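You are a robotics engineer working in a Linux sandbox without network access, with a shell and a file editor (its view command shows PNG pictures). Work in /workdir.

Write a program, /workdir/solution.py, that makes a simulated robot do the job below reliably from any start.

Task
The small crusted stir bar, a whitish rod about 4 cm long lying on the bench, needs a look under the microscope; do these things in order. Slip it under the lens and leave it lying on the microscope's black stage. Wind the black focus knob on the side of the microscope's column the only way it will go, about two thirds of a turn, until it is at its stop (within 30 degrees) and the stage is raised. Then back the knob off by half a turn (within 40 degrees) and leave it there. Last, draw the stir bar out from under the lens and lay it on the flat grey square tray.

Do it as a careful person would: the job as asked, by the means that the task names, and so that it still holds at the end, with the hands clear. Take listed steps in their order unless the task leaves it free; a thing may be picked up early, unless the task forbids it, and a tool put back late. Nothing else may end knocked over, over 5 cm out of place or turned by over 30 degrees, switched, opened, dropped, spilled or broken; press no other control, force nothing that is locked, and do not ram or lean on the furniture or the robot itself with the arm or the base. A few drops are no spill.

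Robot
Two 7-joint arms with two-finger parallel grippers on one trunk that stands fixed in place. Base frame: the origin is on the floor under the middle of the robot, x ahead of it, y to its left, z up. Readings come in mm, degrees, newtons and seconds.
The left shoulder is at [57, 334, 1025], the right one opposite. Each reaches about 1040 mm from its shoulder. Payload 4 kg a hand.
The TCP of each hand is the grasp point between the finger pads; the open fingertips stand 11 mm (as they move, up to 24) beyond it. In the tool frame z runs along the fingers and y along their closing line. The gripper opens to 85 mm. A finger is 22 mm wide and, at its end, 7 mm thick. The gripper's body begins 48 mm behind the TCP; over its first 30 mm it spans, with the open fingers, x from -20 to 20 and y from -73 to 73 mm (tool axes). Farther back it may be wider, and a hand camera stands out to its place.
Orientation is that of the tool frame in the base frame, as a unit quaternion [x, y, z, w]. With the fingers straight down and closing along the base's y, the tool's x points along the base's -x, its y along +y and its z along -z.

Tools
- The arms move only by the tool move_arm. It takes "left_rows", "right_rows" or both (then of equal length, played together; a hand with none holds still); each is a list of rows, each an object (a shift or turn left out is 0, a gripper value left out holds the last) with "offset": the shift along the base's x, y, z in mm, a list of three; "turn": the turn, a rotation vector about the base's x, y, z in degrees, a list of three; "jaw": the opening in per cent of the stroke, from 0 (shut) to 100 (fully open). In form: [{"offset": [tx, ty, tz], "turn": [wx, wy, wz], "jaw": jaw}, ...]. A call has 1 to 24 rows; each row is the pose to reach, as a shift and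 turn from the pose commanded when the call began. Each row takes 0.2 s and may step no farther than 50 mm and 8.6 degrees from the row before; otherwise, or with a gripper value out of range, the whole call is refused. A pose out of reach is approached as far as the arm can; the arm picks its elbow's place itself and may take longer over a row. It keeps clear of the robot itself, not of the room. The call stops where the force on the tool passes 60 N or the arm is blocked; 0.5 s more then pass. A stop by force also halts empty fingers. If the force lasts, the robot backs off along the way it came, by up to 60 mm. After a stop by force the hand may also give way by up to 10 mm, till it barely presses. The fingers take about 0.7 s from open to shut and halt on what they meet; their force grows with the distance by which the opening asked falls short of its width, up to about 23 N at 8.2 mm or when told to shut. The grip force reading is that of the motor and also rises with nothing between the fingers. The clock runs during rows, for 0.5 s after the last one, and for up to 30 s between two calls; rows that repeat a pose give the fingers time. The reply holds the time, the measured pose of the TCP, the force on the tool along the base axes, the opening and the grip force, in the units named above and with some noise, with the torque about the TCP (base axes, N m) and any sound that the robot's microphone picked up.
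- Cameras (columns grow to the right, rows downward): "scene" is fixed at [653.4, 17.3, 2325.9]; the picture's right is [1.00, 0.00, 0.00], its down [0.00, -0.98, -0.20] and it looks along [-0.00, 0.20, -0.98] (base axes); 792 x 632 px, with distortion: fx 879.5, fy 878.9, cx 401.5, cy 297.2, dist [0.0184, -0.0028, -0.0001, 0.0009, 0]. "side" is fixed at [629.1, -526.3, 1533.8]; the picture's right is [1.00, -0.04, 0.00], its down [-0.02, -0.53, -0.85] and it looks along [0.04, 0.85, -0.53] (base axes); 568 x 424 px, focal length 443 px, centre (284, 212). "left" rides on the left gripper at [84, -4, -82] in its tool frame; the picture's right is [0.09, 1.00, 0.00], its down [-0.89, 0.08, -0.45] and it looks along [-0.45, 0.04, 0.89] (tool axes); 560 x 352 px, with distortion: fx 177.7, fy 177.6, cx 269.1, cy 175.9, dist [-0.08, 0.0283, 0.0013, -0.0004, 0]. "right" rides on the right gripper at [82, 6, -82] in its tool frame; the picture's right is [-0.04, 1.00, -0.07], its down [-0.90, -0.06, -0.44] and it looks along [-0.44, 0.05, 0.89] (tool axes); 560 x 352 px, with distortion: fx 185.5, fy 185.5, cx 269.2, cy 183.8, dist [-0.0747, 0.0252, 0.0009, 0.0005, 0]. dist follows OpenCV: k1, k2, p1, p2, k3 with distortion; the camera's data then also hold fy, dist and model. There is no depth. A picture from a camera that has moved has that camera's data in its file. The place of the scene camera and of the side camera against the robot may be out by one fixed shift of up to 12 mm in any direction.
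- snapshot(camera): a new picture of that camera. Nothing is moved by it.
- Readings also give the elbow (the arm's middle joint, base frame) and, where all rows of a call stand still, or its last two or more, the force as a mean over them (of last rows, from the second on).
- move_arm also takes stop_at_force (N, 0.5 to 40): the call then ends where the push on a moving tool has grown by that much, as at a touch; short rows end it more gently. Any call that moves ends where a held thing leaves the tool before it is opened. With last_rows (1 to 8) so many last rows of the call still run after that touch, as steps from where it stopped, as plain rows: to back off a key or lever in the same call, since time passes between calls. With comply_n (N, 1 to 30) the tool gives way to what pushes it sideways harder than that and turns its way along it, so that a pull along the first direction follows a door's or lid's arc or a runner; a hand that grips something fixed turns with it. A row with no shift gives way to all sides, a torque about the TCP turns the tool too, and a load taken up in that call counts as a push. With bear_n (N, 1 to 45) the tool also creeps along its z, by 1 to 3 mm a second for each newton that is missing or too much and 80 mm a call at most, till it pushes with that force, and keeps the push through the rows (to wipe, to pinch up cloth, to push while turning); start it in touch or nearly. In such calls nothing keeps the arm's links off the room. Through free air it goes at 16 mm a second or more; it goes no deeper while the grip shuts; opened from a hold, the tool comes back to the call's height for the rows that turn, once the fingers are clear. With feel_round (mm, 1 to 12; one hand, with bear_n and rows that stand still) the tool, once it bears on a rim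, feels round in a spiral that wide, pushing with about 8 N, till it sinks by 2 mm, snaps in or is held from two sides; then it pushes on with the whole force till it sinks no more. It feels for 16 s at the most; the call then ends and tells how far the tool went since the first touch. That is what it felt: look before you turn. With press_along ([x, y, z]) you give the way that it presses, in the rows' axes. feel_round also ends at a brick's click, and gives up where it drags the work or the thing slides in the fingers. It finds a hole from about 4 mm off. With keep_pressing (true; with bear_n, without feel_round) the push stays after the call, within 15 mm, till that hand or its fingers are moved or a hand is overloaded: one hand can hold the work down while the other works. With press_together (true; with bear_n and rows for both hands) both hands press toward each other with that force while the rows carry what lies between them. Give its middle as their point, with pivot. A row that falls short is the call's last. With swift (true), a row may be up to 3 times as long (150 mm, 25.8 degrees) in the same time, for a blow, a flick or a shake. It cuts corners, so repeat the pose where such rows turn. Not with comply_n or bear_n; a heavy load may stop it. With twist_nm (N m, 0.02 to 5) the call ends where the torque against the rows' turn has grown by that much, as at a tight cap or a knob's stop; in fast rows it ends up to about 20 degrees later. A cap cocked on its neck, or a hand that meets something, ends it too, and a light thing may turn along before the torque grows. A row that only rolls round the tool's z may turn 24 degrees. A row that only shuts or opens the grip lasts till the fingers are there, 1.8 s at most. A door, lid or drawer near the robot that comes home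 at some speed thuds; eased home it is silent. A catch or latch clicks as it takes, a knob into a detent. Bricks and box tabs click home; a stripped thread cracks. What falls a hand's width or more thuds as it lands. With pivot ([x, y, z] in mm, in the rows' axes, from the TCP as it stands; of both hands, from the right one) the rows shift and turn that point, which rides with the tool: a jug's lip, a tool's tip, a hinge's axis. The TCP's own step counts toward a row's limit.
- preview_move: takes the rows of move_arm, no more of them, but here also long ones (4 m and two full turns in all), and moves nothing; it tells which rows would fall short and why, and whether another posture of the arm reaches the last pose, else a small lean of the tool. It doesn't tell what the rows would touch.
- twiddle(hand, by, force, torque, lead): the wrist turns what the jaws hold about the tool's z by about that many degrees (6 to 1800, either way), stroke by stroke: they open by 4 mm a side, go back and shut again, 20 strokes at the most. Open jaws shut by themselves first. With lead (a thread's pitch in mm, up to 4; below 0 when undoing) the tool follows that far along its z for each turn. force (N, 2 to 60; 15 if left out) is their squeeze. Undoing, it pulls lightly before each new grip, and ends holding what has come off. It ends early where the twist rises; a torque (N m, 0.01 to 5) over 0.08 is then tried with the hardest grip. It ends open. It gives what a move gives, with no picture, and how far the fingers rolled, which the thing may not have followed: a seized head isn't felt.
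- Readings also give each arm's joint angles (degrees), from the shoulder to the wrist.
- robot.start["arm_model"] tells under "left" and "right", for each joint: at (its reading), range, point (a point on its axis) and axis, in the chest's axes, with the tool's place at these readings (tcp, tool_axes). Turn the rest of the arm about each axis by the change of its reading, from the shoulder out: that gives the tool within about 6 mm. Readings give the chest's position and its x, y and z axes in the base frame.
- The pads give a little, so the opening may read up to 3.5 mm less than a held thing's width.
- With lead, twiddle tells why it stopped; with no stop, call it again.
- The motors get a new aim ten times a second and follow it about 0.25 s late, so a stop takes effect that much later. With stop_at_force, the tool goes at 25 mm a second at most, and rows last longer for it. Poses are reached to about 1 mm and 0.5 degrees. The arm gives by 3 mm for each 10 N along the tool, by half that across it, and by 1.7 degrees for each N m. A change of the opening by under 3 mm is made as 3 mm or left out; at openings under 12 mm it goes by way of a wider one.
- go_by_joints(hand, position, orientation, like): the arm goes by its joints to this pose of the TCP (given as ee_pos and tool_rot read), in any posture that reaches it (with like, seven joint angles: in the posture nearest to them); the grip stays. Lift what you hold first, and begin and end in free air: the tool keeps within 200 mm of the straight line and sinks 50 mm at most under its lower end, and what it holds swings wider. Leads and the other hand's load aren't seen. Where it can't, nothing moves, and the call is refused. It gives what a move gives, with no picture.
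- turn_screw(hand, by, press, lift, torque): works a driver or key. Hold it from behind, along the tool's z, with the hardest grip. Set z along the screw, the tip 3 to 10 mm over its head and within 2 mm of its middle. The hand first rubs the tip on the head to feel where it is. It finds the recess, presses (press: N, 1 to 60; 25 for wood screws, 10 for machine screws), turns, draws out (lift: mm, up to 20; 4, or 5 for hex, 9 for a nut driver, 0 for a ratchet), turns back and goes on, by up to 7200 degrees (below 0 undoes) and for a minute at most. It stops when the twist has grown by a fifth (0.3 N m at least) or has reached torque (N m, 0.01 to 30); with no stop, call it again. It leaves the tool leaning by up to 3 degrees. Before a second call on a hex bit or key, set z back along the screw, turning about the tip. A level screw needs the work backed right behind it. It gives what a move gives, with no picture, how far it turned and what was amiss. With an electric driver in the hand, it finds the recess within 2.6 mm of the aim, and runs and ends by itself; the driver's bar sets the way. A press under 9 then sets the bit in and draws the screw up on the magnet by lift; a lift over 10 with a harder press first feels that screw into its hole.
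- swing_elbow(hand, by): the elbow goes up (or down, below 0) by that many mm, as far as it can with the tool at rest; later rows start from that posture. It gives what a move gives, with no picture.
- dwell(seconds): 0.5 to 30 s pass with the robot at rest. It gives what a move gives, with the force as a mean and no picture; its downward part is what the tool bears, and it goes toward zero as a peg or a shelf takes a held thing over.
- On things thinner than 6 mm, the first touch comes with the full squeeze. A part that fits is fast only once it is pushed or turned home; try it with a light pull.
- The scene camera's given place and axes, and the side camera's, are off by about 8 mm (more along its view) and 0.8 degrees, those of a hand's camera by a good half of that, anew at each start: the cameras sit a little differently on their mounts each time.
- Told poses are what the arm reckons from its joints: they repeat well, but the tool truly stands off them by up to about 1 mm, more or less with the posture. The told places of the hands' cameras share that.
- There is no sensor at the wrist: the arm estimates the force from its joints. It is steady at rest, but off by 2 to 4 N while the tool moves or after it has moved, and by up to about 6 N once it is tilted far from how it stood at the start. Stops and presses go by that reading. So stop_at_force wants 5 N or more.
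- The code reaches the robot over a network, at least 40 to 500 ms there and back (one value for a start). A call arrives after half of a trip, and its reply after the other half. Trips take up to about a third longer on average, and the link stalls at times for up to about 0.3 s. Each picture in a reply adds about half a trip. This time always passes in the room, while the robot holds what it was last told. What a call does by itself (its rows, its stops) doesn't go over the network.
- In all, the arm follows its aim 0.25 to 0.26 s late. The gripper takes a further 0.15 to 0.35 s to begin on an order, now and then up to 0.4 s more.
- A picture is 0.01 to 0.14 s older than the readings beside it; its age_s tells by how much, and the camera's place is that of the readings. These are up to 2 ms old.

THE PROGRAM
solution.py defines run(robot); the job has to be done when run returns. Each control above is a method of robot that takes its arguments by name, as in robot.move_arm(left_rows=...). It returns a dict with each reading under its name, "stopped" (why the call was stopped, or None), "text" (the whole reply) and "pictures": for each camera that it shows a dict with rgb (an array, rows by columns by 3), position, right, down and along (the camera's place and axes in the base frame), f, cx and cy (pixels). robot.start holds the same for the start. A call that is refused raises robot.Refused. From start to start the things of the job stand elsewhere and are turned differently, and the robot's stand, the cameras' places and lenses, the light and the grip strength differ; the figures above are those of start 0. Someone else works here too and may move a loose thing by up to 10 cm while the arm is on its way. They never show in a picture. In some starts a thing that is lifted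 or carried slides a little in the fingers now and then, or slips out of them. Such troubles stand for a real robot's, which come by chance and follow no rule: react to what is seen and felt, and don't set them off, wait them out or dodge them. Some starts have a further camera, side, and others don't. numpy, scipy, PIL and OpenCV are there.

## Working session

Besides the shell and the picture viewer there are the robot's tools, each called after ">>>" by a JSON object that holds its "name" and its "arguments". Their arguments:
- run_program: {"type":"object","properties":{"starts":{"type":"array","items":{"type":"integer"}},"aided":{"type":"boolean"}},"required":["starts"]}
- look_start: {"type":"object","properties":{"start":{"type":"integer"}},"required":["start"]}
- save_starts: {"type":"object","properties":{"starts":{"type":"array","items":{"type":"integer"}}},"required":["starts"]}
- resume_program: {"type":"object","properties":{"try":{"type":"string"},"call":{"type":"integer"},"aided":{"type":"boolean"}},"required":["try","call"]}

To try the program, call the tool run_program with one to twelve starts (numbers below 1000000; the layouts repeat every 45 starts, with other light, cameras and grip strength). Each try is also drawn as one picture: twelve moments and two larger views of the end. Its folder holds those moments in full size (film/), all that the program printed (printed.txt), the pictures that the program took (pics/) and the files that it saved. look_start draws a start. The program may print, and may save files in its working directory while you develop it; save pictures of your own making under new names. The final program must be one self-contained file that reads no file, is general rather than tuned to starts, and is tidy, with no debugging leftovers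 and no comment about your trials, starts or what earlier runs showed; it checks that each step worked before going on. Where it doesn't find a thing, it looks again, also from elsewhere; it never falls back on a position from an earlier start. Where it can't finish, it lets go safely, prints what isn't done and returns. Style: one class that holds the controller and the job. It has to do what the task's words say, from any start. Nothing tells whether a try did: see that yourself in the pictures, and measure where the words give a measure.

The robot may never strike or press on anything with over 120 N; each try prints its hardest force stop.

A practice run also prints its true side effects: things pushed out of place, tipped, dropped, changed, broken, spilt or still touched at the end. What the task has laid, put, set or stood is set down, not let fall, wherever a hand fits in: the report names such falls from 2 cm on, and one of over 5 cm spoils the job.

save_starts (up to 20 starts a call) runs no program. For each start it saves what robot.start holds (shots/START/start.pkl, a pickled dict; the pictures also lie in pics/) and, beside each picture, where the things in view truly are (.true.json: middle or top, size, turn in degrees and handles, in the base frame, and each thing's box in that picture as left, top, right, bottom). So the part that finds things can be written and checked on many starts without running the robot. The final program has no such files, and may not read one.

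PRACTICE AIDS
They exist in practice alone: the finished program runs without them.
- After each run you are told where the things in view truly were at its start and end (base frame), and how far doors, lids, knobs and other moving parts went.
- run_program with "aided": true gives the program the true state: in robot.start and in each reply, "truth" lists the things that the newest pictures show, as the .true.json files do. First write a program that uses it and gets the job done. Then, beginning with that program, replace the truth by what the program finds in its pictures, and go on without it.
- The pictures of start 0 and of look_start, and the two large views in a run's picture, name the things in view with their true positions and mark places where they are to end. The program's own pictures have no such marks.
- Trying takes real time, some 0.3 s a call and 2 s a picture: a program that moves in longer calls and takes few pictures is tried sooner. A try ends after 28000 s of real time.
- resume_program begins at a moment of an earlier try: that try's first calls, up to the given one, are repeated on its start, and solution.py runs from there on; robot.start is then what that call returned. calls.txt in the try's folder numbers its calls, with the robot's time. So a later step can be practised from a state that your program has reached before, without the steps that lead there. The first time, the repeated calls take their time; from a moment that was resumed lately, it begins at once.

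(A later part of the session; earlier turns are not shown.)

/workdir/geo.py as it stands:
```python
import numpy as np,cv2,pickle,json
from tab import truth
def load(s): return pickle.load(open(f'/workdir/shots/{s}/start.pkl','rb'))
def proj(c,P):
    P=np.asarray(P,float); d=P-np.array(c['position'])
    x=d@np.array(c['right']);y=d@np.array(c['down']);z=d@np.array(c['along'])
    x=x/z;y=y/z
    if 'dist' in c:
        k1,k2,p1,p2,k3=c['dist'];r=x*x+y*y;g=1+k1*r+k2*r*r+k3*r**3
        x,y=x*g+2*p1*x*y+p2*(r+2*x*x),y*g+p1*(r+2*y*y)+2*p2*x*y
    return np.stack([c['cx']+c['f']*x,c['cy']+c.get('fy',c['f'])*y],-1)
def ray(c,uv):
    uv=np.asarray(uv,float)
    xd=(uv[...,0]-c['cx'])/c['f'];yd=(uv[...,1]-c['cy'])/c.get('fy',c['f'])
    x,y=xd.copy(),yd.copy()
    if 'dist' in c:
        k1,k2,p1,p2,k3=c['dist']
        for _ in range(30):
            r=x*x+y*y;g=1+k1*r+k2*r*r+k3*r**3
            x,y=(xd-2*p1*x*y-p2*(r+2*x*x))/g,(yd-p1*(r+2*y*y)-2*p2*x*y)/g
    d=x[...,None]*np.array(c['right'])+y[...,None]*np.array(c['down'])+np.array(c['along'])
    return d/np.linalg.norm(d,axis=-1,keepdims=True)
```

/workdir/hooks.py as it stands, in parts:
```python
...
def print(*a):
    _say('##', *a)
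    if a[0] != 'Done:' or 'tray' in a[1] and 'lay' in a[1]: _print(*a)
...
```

```bash
cd /workdir && cat ver.py && timeout 550 python ver.py 027
```

```text
from lg import *
import glob,json,sys
from geo import truth
ims=[];lab=[]
for d in sorted(glob.glob(f'runs/{sys.argv[1]}_*'),key=lambda d:int(d.split('start')[1])):
    n=int(d.split('start')[1]);t=truth(n%45)['microscope stage'];s=np.append(t['top'],t['yaw']);F=turn_about(UP,s[3]);A=[];bars=[];knob=False
    for p in sorted(glob.glob(d+'/pics/*.png'),key=lambda p:int(p.split('/')[-1].split('_')[0])):
        if not p.endswith(('left.png','right.png')): continue
        v=json.load(open(p[:-3]+'json'));v={k:np.array(x) if isinstance(x,list) else x for k,x in v.items()};eye=(v['position']-s[:3])@F
        at_knob=np.linalg.norm(eye-KNOB)<140;near=np.linalg.norm(eye)<290 and eye[1]<-60 and eye[2]>100 and (s[:3]-v['position'])@v['along']>.9*np.linalg.norm(eye)
        if not(at_knob or near): continue
        v['rgb']=cv2.imread(p)[...,::-1];v.update(mount=np.zeros(6),stage_rise=1.*knob,colour=neutral_colours(v['rgb']));v['grey']=v['colour'].mean(2);v['clear']=np.ones(v['grey'].shape,np.float32)
        pose=fit_microscope([v],s,8,0,(16,8,3,2))[0]
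        if at_knob: A.append(read_pointer(v,pose));knob=True
        else:
            b=[x for x in find_bars(v,pose[:3]+(4+knob)*UP,60,1.) if x[0]>.75]
            if b: bars.append((knob,np.linalg.norm((b[0][1]-pose[:3])[:2]),v,pose))
    a=(np.array([x for x in A if x is not None])-A[0]+30)%360-30;pre=[b for b in bars if not b[0]][0];post=[b for b in bars if b[0]][0]
    print(n,'bar off axis before %.0f after %.0f mm; wound %.0f, backed off %.0f'%(pre[1],post[1],a.max(),a.max()-a[-1]))
    v=post[2];c=(project(v,post[3][None,:3]+10*UP)[0]*3).astype(int);ims.append(pic(v,3,.7,False)[max(c[1]-110,0):c[1]+110,c[0]-160:c[0]+160]);lab.append(str(n))
mont(ims,'my/v.png',6,200,lab)
22500 bar off axis before 1 after 1 mm; wound 240, backed off 180
22546 bar off axis before 1 after 1 mm; wound 240, backed off 180
22592 bar off axis before 2 after 1 mm; wound 242, backed off 182
22638 bar off axis before 1 after 1 mm; wound 254, backed off 194
22686 bar off axis before 0 after 0 mm; wound 240, backed off 178
22732 bar off axis before 1 after 2 mm; wound 252, backed off 194
22778 bar off axis before 1 after 1 mm; wound 250, backed off 188
22824 bar off axis before 2 after 2 mm; wound 236, backed off 180
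22870 bar off axis before 2 after 2 mm; wound 250, backed off 188
22918 bar off axis before 1 after 2 mm; wound 246, backed off 186
22964 bar off axis before 0 after 0 mm; wound 244, backed off 182
23010 bar off axis before 1 after 1 mm; wound 246, backed off 184
```

```bash
cd /workdir; sed -n 1,140p runs/027_start22732/calls.txt | cut -c1-170
```

```text
1 4.8 s go_by_joints
2 9.8 s go_by_joints
3 12.9 s go_by_joints
4 17.5 s go_by_joints
5 22.2 s go_by_joints
6 25.2 s go_by_joints
7 25.5 s snapshot
8 29.2 s go_by_joints
9 32.4 s go_by_joints
10 36.0 s go_by_joints
11 39.6 s go_by_joints
12 43.2 s go_by_joints
13 44.5 s dwell
14 44.9 s snapshot
15 49.0 s go_by_joints
16 50.4 s dwell
17 50.7 s snapshot
18 55.7 s go_by_joints
19 57.0 s dwell
20 57.3 s snapshot
21 60.6 s go_by_joints
22 61.9 s dwell
23 62.2 s snapshot
24 66.4 s go_by_joints
25 70.1 s go_by_joints
26 73.8 s go_by_joints
27 76.8 s go_by_joints
28 79.8 s go_by_joints
29 80.1 s snapshot
30 81.2 s snapshot
31 82.0 s snapshot
32 83.3 s snapshot
33 83.8 s snapshot
34 86.8 s go_by_joints
35 89.3 s go_by_joints
36 92.4 s go_by_joints
37 93.7 s dwell
38 94.0 s snapshot
39 95.9 s go_by_joints
40 97.2 s dwell
41 97.5 s snapshot
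42 98.0 s snapshot
43 103.9 s go_by_joints
44 105.3 s move_arm
45 109.5 s move_arm
46 110.8 s dwell
47 111.0 s snapshot
48 113.2 s move_arm
49 118.3 s move_arm
50 119.3 s move_arm
51 120.9 s move_arm
52 122.9 s move_arm
53 125.5 s move_arm
54 130.4 s go_by_joints
55 132.4 s move_arm
56 133.7 s dwell
57 134.0 s snapshot
58 135.9 s go_by_joints
59 137.2 s dwell
60 137.5 s snapshot
61 138.0 s snapshot
62 143.5 s go_by_joints
63 145.1 s move_arm
64 149.3 s move_arm
65 150.6 s dwell
66 151.0 s snapshot
67 153.2 s move_arm
68 158.0 s move_arm
69 158.9 s move_arm
70 161.0 s move_arm
71 164.8 s move_arm
72 169.5 s go_by_joints
73 173.7 s move_arm
74 176.0 s move_arm
75 179.6 s move_arm
76 180.7 s move_arm
77 183.7 s move_arm
78 190.0 s go_by_joints
79 192.0 s move_arm
80 193.3 s dwell
81 193.7 s snapshot
82 195.7 s go_by_joints
83 197.0 s dwell
84 197.3 s snapshot
85 197.8 s snapshot
86 202.3 s go_by_joints
87 205.2 s go_by_joints
88 207.0 s move_arm
89 211.2 s move_arm
90 212.5 s dwell
91 212.9 s snapshot
92 215.1 s move_arm
93 219.8 s move_arm
94 220.7 s move_arm
95 222.3 s move_arm
96 226.2 s move_arm
97 229.5 s go_by_joints
98 232.7 s go_by_joints
99 235.8 s go_by_joints
100 237.6 s move_arm
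101 238.9 s dwell
102 239.2 s snapshot
103 241.2 s go_by_joints
104 242.4 s dwell
105 242.8 s snapshot
106 243.2 s snapshot
107 248.1 s go_by_joints
108 251.2 s go_by_joints
109 253.0 s move_arm
110 257.2 s move_arm
111 258.5 s dwell
112 258.8 s snapshot
113 261.0 s move_arm
114 265.7 s move_arm
115 266.7 s move_arm
116 268.3 s move_arm
117 272.1 s move_arm
118 274.6 s go_by_joints
119 275.9 s dwell
120 276.2 s snapshot
121 280.1 s move_arm
122 282.7 s move_arm
123 286.0 s move_arm
124 287.1 s move_arm
125 288.5 s move_arm
126 289.7 s move_arm
127 291.7 s move_arm
128 293.0 s dwell
129 293.3 s snapshot
130 296.1 s move_arm
131 298.4 s go_by_joints
132 299.7 s dwell
133 299.9 s snapshot
134 304.0 s go_by_joints
135 305.3 s dwell
136 305.6 s snapshot
137 310.6 s go_by_joints
138 311.9 s dwell
139 312.2 s snapshot
140 315.6 s go_by_joints
```

View /workdir/runs/027_start22732/film.png

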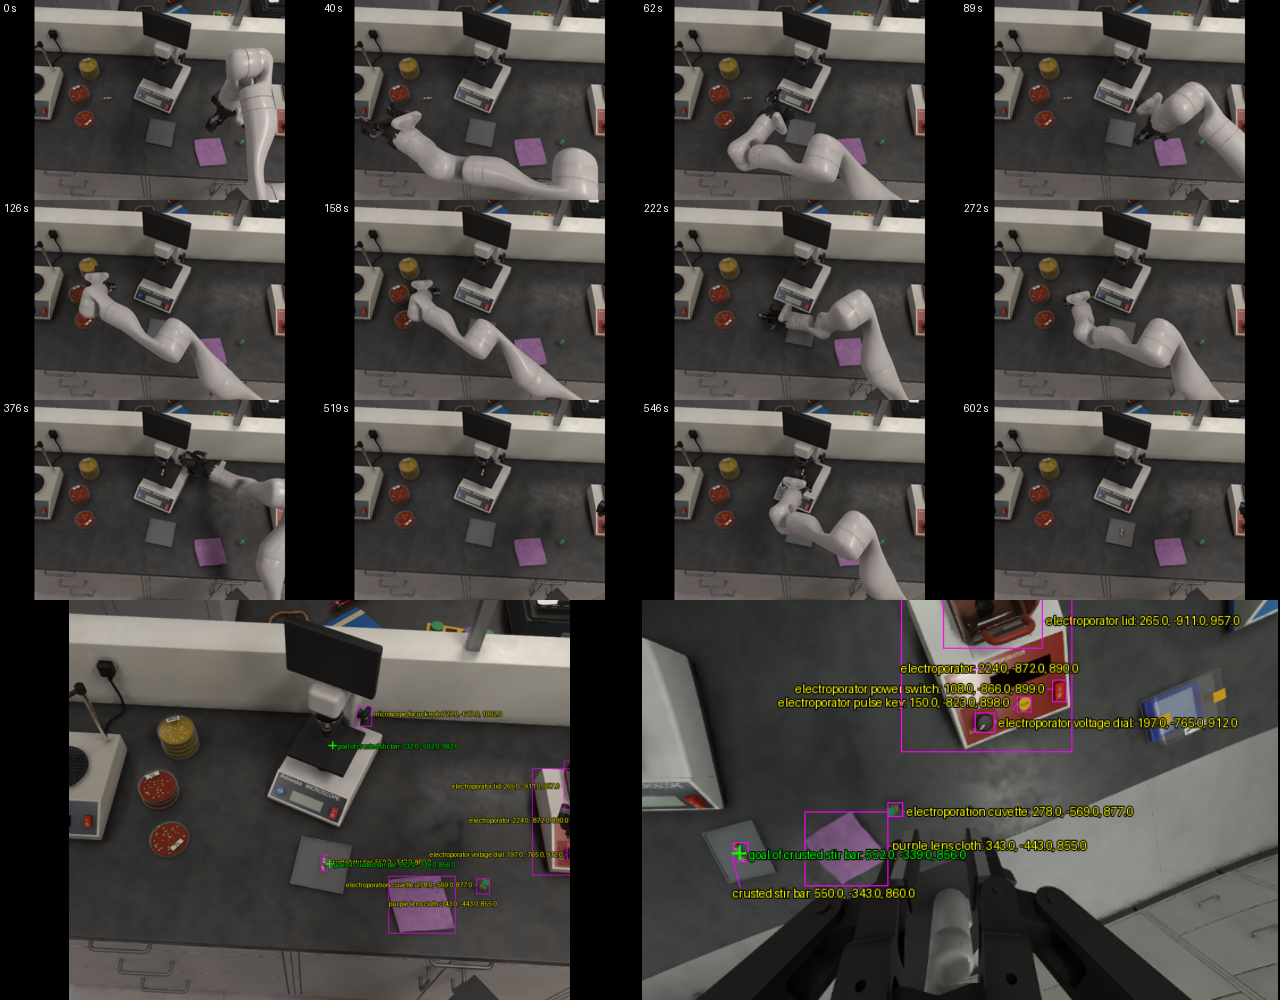

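```bash
cd /workdir; ls runs/027_start22732 runs/027_start22732/film; ls runs/027_start22732/pics | grep png | head -40 | tr '\n' ' '; cat lg.py mont.py hooks.py
```

```text
runs/027_start22732:
calls.txt
film
film.png
pics
printed.txt
solution.py

runs/027_start22732/film:
00_0s.png
01_40s.png
02_62s.png
03_89s.png
04_126s.png
05_158s.png
06_222s.png
07_272s.png
08_376s.png
09_519s.png
10_546s.png
11_602s.png
000_left.png 000_right.png 000_scene.png 000_side.png 010_scene.png 019_right.png 024_right.png 028_right.png 032_right.png 040_scene.png 041_side.png 042_scene.png 043_scene.png 044_side.png 050_right.png 054_right.png 055_scene.png 062_right.png 075_right.png 078_right.png 079_scene.png 085_right.png 104_right.png 107_right.png 108_scene.png 115_right.png 128_right.png 131_right.png 132_scene.png 139_right.png 148_right.png 158_right.png 162_right.png 166_right.png 169_right.png 172_right.png 184_right.png 189_right.png 195_right.png 198_right.png import pickle,cv2,numpy as np,main
from main import *
from mont import mont
np.set_printoptions(precision=2,suppress=True,linewidth=200)
def log(run):
    D=pickle.load(open(f'/workdir/runs/{run}/log.pkl','rb'))
    for e in D['log']:
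        v=e['view'];v['rgb']=cv2.imdecode(v['rgb'],1);v['clear']=cv2.imdecode(e['clear'],0).astype(np.float32)
        v.setdefault('stage_rise',0.);v['colour']=neutral_colours(v['rgb']);v['grey']=v['colour'].mean(2)
    return D['log']
def maps(run): return pickle.load(open(f'/workdir/runs/{run}/log.pkl','rb'))['maps']
def pic(v,k=1,gamma=.7,mask=True):
    im=(255*(v['rgb'][...,::-1]/255.)**gamma).astype(np.uint8);im=cv2.resize(im,None,fx=k,fy=k,interpolation=cv2.INTER_CUBIC)
    if mask:
        c,_=cv2.findContours(cv2.resize(v['clear'],None,fx=k,fy=k).astype(np.uint8),cv2.RETR_LIST,cv2.CHAIN_APPROX_NONE);cv2.drawContours(im,c,-1,(255,128,0),1)
    return im
def dots(im,px,k,col=(0,0,255),r=1):
    for p in px: cv2.circle(im,tuple(((p+.5)*k-.5).round().astype(int).tolist()),r,col,-1)
def sheet(run,idx,cols=3,w=660,flip=True):
    L=log(run);ims=[]
    for i in idx:
        im=pic(L[i]['view'],2)
        ims.append(im[::-1,::-1].copy() if False else im)
    mont(ims,'my/v.png',cols,w,[f"{i} {L[i]['tag'][-30:]}" for i in idx])
import cv2,numpy as np,sys
def mont(files,out,cols=3,w=660,labels=None):
    ims=[]
    for i,f in enumerate(files):
        im=cv2.imread(f) if isinstance(f,str) else f
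        s=w/im.shape[1]
        im=cv2.resize(im,None,fx=s,fy=s,interpolation=cv2.INTER_AREA if s<1 else cv2.INTER_CUBIC)
        cv2.putText(im,str(labels[i]) if labels else str(i),(5,20),0,0.7,(0,255,255),2)
        ims.append(im)
    h=max(i.shape[0] for i in ims)
    rows=(len(ims)+cols-1)//cols
    M=np.zeros((rows*h,cols*w,3),np.uint8)
    for i,im in enumerate(ims):
        M[i//cols*h:i//cols*h+im.shape[0],i%cols*w:i%cols*w+min(w,im.shape[1])]=im[:,:w]
    cv2.imwrite(out,M)


# ======================= development hooks
import pickle, time, sys, traceback
np.set_printoptions(precision=1, suppress=True, linewidth=220)
_LOG = []; _TRUTH = {}; _LINES = []; _print = print
def _say(*a): _LINES.append(' '.join(map(str, a)))
def print(*a):
    _say('##', *a)
    if a[0] != 'Done:' or 'tray' in a[1] and 'lay' in a[1]: _print(*a)
def _upd(rep):
    tr = rep.get('truth')
    if tr:
        if isinstance(tr, dict): tr = tr.get('things', [])
        for t in tr: _TRUTH[t['name']] = t
def _who():
    names = [f.name for f in traceback.extract_stack() if not f.name.startswith(('_', '<'))]
    names = names[len(names) - 1 - names[::-1].index('run') + 1:] if 'run' in names else names
    return '/'.join(n for n in names if n not in ('attempt', 'advance', 'follow', 'fetch', 'work_knob'))
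_call0 = StirBarJob.call
def _call(self, control, **a):
    try:
        return _call0(self, control, **a)
    finally:
        r = self.readings; _upd(r)
        if control not in ('snapshot', 'dwell'):
            h = a.get('hand') or ('left' if 'left_rows' in a else 'right')
            extra = ''
            if 'like' in a: extra = ' dq %.0f' % np.abs(self.joints(h) - a['like']).max()
            tail = r['text'].split('chest axes')[-1].split('\n', 1)[1:]
            _say('  %5.1f %s %s' % (r['t'], h[0], _who()), self.pose(h)[0], 'F', np.array(r[h + '_contact_force']), 'T', np.round(r[h + '_ft_torque'], 2).tolist(), 'w', r[h + '_gripper_width'],
                  'q', self.joints(h).round().astype(int), 'ez %d' % r[h + '_elbow'][2], extra, (r['stopped'] or (tail[0] if tail and 'truth' not in tail[0] else ''))[:110])
StirBarJob.call = _call
_look0 = StirBarJob.look
def _look(self, camera):
    v = _look0(self, camera)
    _LOG.append(dict(tag=_who(), cam=camera, view={k: (x.copy() if isinstance(x, np.ndarray) else x) for k, x in v.items() if k not in ('colour', 'grey', 'clear')},
                     clear=v['clear'].astype(bool), scope=None if self.scope is None else self.scope.copy(), truth=dict(_TRUTH), t=self.readings['t'],
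                     state={k: x for k, x in self.readings.items() if k not in ('pictures', 'text', 'truth')}))
    _say('  look', len(_LOG) - 1, camera, _who())
    return v
StirBarJob.look = _look
def _trace(name, show, owner=None):
    f = getattr(owner, name) if owner else globals()[name]
    def _g(*a, **k):
        t0 = time.process_time(); out = f(*a, **k); _say('  ' + name, show(a, out), '(%.1fs)' % (time.process_time() - t0)); return out
    if owner: setattr(owner, name, _g)
    else: globals()[name] = _g
_trace('fit_microscope', lambda a, o: f'{len(a[0])} {o[0]} share {o[1]:.2f} mount {a[0][0]["mount"]}')
_trace('find_bars', lambda a, o: [(round(float(b[0]), 2), b[1].round(1).tolist(), round(b[2])) for b in o[:3]])
_trace('find_trays', lambda a, o: [(round(float(b[0]), 2), b[1].round().tolist(), round(b[2])) for b in o[:3]])
_trace('read_pointer', lambda a, o: (o, _TRUTH.get('microscope focus knob', {}).get('now')))
_trace('choose_grip', lambda a, o: o, StirBarJob)
_trace('choose_heading', lambda a, o: o, StirBarJob)
_trace('plan_strokes', lambda a, o: (a[0].slant, a[0].sweep), StirBarJob)
_trace('stroke', lambda a, o: 'asked %.0f wound %.0f stalls %d' % (a[1], a[0].wound, a[0].stalls), StirBarJob)
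_MAPS = []
_trace('map_heights', lambda a, o: (_MAPS.append((a[0].cells[0,0], a[0].heights.astype(np.float16), a[0].leeway.astype(np.float16))), a[0].bar)[1], StirBarJob)
def run(robot):
    _upd(robot.start)
    try:
        job = StirBarJob(robot)
        EXPERIMENT(job) if 'EXPERIMENT' in globals() else job.run()
    finally:
        for e in _LOG: e['view']['rgb'] = cv2.imencode('.png', e['view']['rgb'])[1]; e['clear'] = cv2.imencode('.png', e['clear'].astype(np.uint8))[1]
        open('trace.txt', 'w').write('\n'.join(_LINES) + '\n')
        pickle.dump(dict(log=_LOG, maps=_MAPS), open('log.pkl', 'wb'))
```

```bash
cd /workdir && cat > solution.py <<'EOF'
def run(robot):
    s = robot.start
    print(s.get("stopped"), s["right_ee_pos"], s["right_contact_force"], s["right_ft_torque"], s["right_gripper_width"], s["right_joint angles"], s["right_elbow"])
    robot.snapshot(camera="side"); robot.snapshot(camera="right")
EOF
```

```text
(no output)
```

>>> {"name": "resume_program", "arguments": {"try": "027_start22732", "call": 74}}

```text
start 22732: the program ran to its end; ended at 177 s after 2 calls; force stops 0; side effects: none; picture: runs/028_start22732/film.png
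truly, at the start (base frame, mm): crusted stir bar middle [854.0, -256.0, 856.0], turned 55.0 degrees; microscope stage top [732.0, -502.0, 982.0], turned -155.0 degrees; microscope focus knob middle [727.0, -617.0, 1002.0], turned to -0.0 degrees (shut 0.0, open 240.0); slide tray top [552.0, -339.0, 856.0], turned -52.0 degrees; purple lens cloth middle [343.0, -443.0, 855.0], its own corners [[258.0, -460.0, 858.0], [358.0, -524.0, 855.0], [426.0, -427.0, 857.0], [326.0, -364.0, 855.0]], 100% lying open; electroporation cuvette middle [278.0, -569.0, 877.0], turned -150.0 degrees; slide tray middle [552.0, -339.0, 855.0], turned -52.0 degrees; microscope power switch middle [622.0, -435.0, 889.0], turned to -10.0 degrees (shut -10.0, open 10.0)
truly, at the end (base frame, mm): 
truly, parts that move: microscope focus knob turns from 0 (shut) to 240 (open) degrees: -0 at the start, -0 to -0 on the way, -0 at the end; microscope power switch turns from -10 (shut) to 10 (open) degrees: -10 at the start, -10 to -10 on the way, -10 at the end; microscope stage carriage slides from 0 (shut) to 4 (open) mm: -0 at the start, -0 to -0 on the way, -0 at the end; electroporator voltage dial turns from 0 (shut) to 240 (open) degrees: 0 at the start, 0 to 0 on the way, 0 at the end; electroporator pulse key slides from 0 (shut) to 2 (open) mm: -0 at the start, -0 to -0 on the way, -0 at the end; electroporator lid turns from 0 (shut) to 92 (open) degrees: -0 at the start, -0 to -0 on the way, -0 at the end; electroporator power switch turns from -10 (shut) to 10 (open) degrees: -10 at the start, -10 to -10 on the way, -10 at the end; microscope capture key slides from 0 (shut) to 2 (open) mm: -0 at the start, -0 to -0 on the way, -0 at the end
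stopped in row 6 (right hand): the held thing left the tool; the commanded pose is now the measured one [722.3, -244.6, 887.5] [2.1, -0.1, 0.8] [0.12, 0.38, -0.06] 26.9 [28.4, 54.4, 4.4, 66.9, 47.4, 63.2, -108.2] [363.9, -172.0, 1270.1]
```

```bash
cd /workdir && cp main.py solution.py && cmp solution.py runs/027_start22732/solution.py && echo restored; python -c "
print([n%45 for n in (23057,23104,23150,23197,23244,23290,23336,23383,23429,23475,23521,23567)])
print([n%45 for n in (23613,23659,23705,23751,23797,23845,23891,23937,23983,24029)])"
```

```text
restored
[17, 19, 20, 22, 24, 25, 26, 28, 29, 30, 31, 32]
[33, 34, 35, 36, 37, 40, 41, 42, 43, 44]
```

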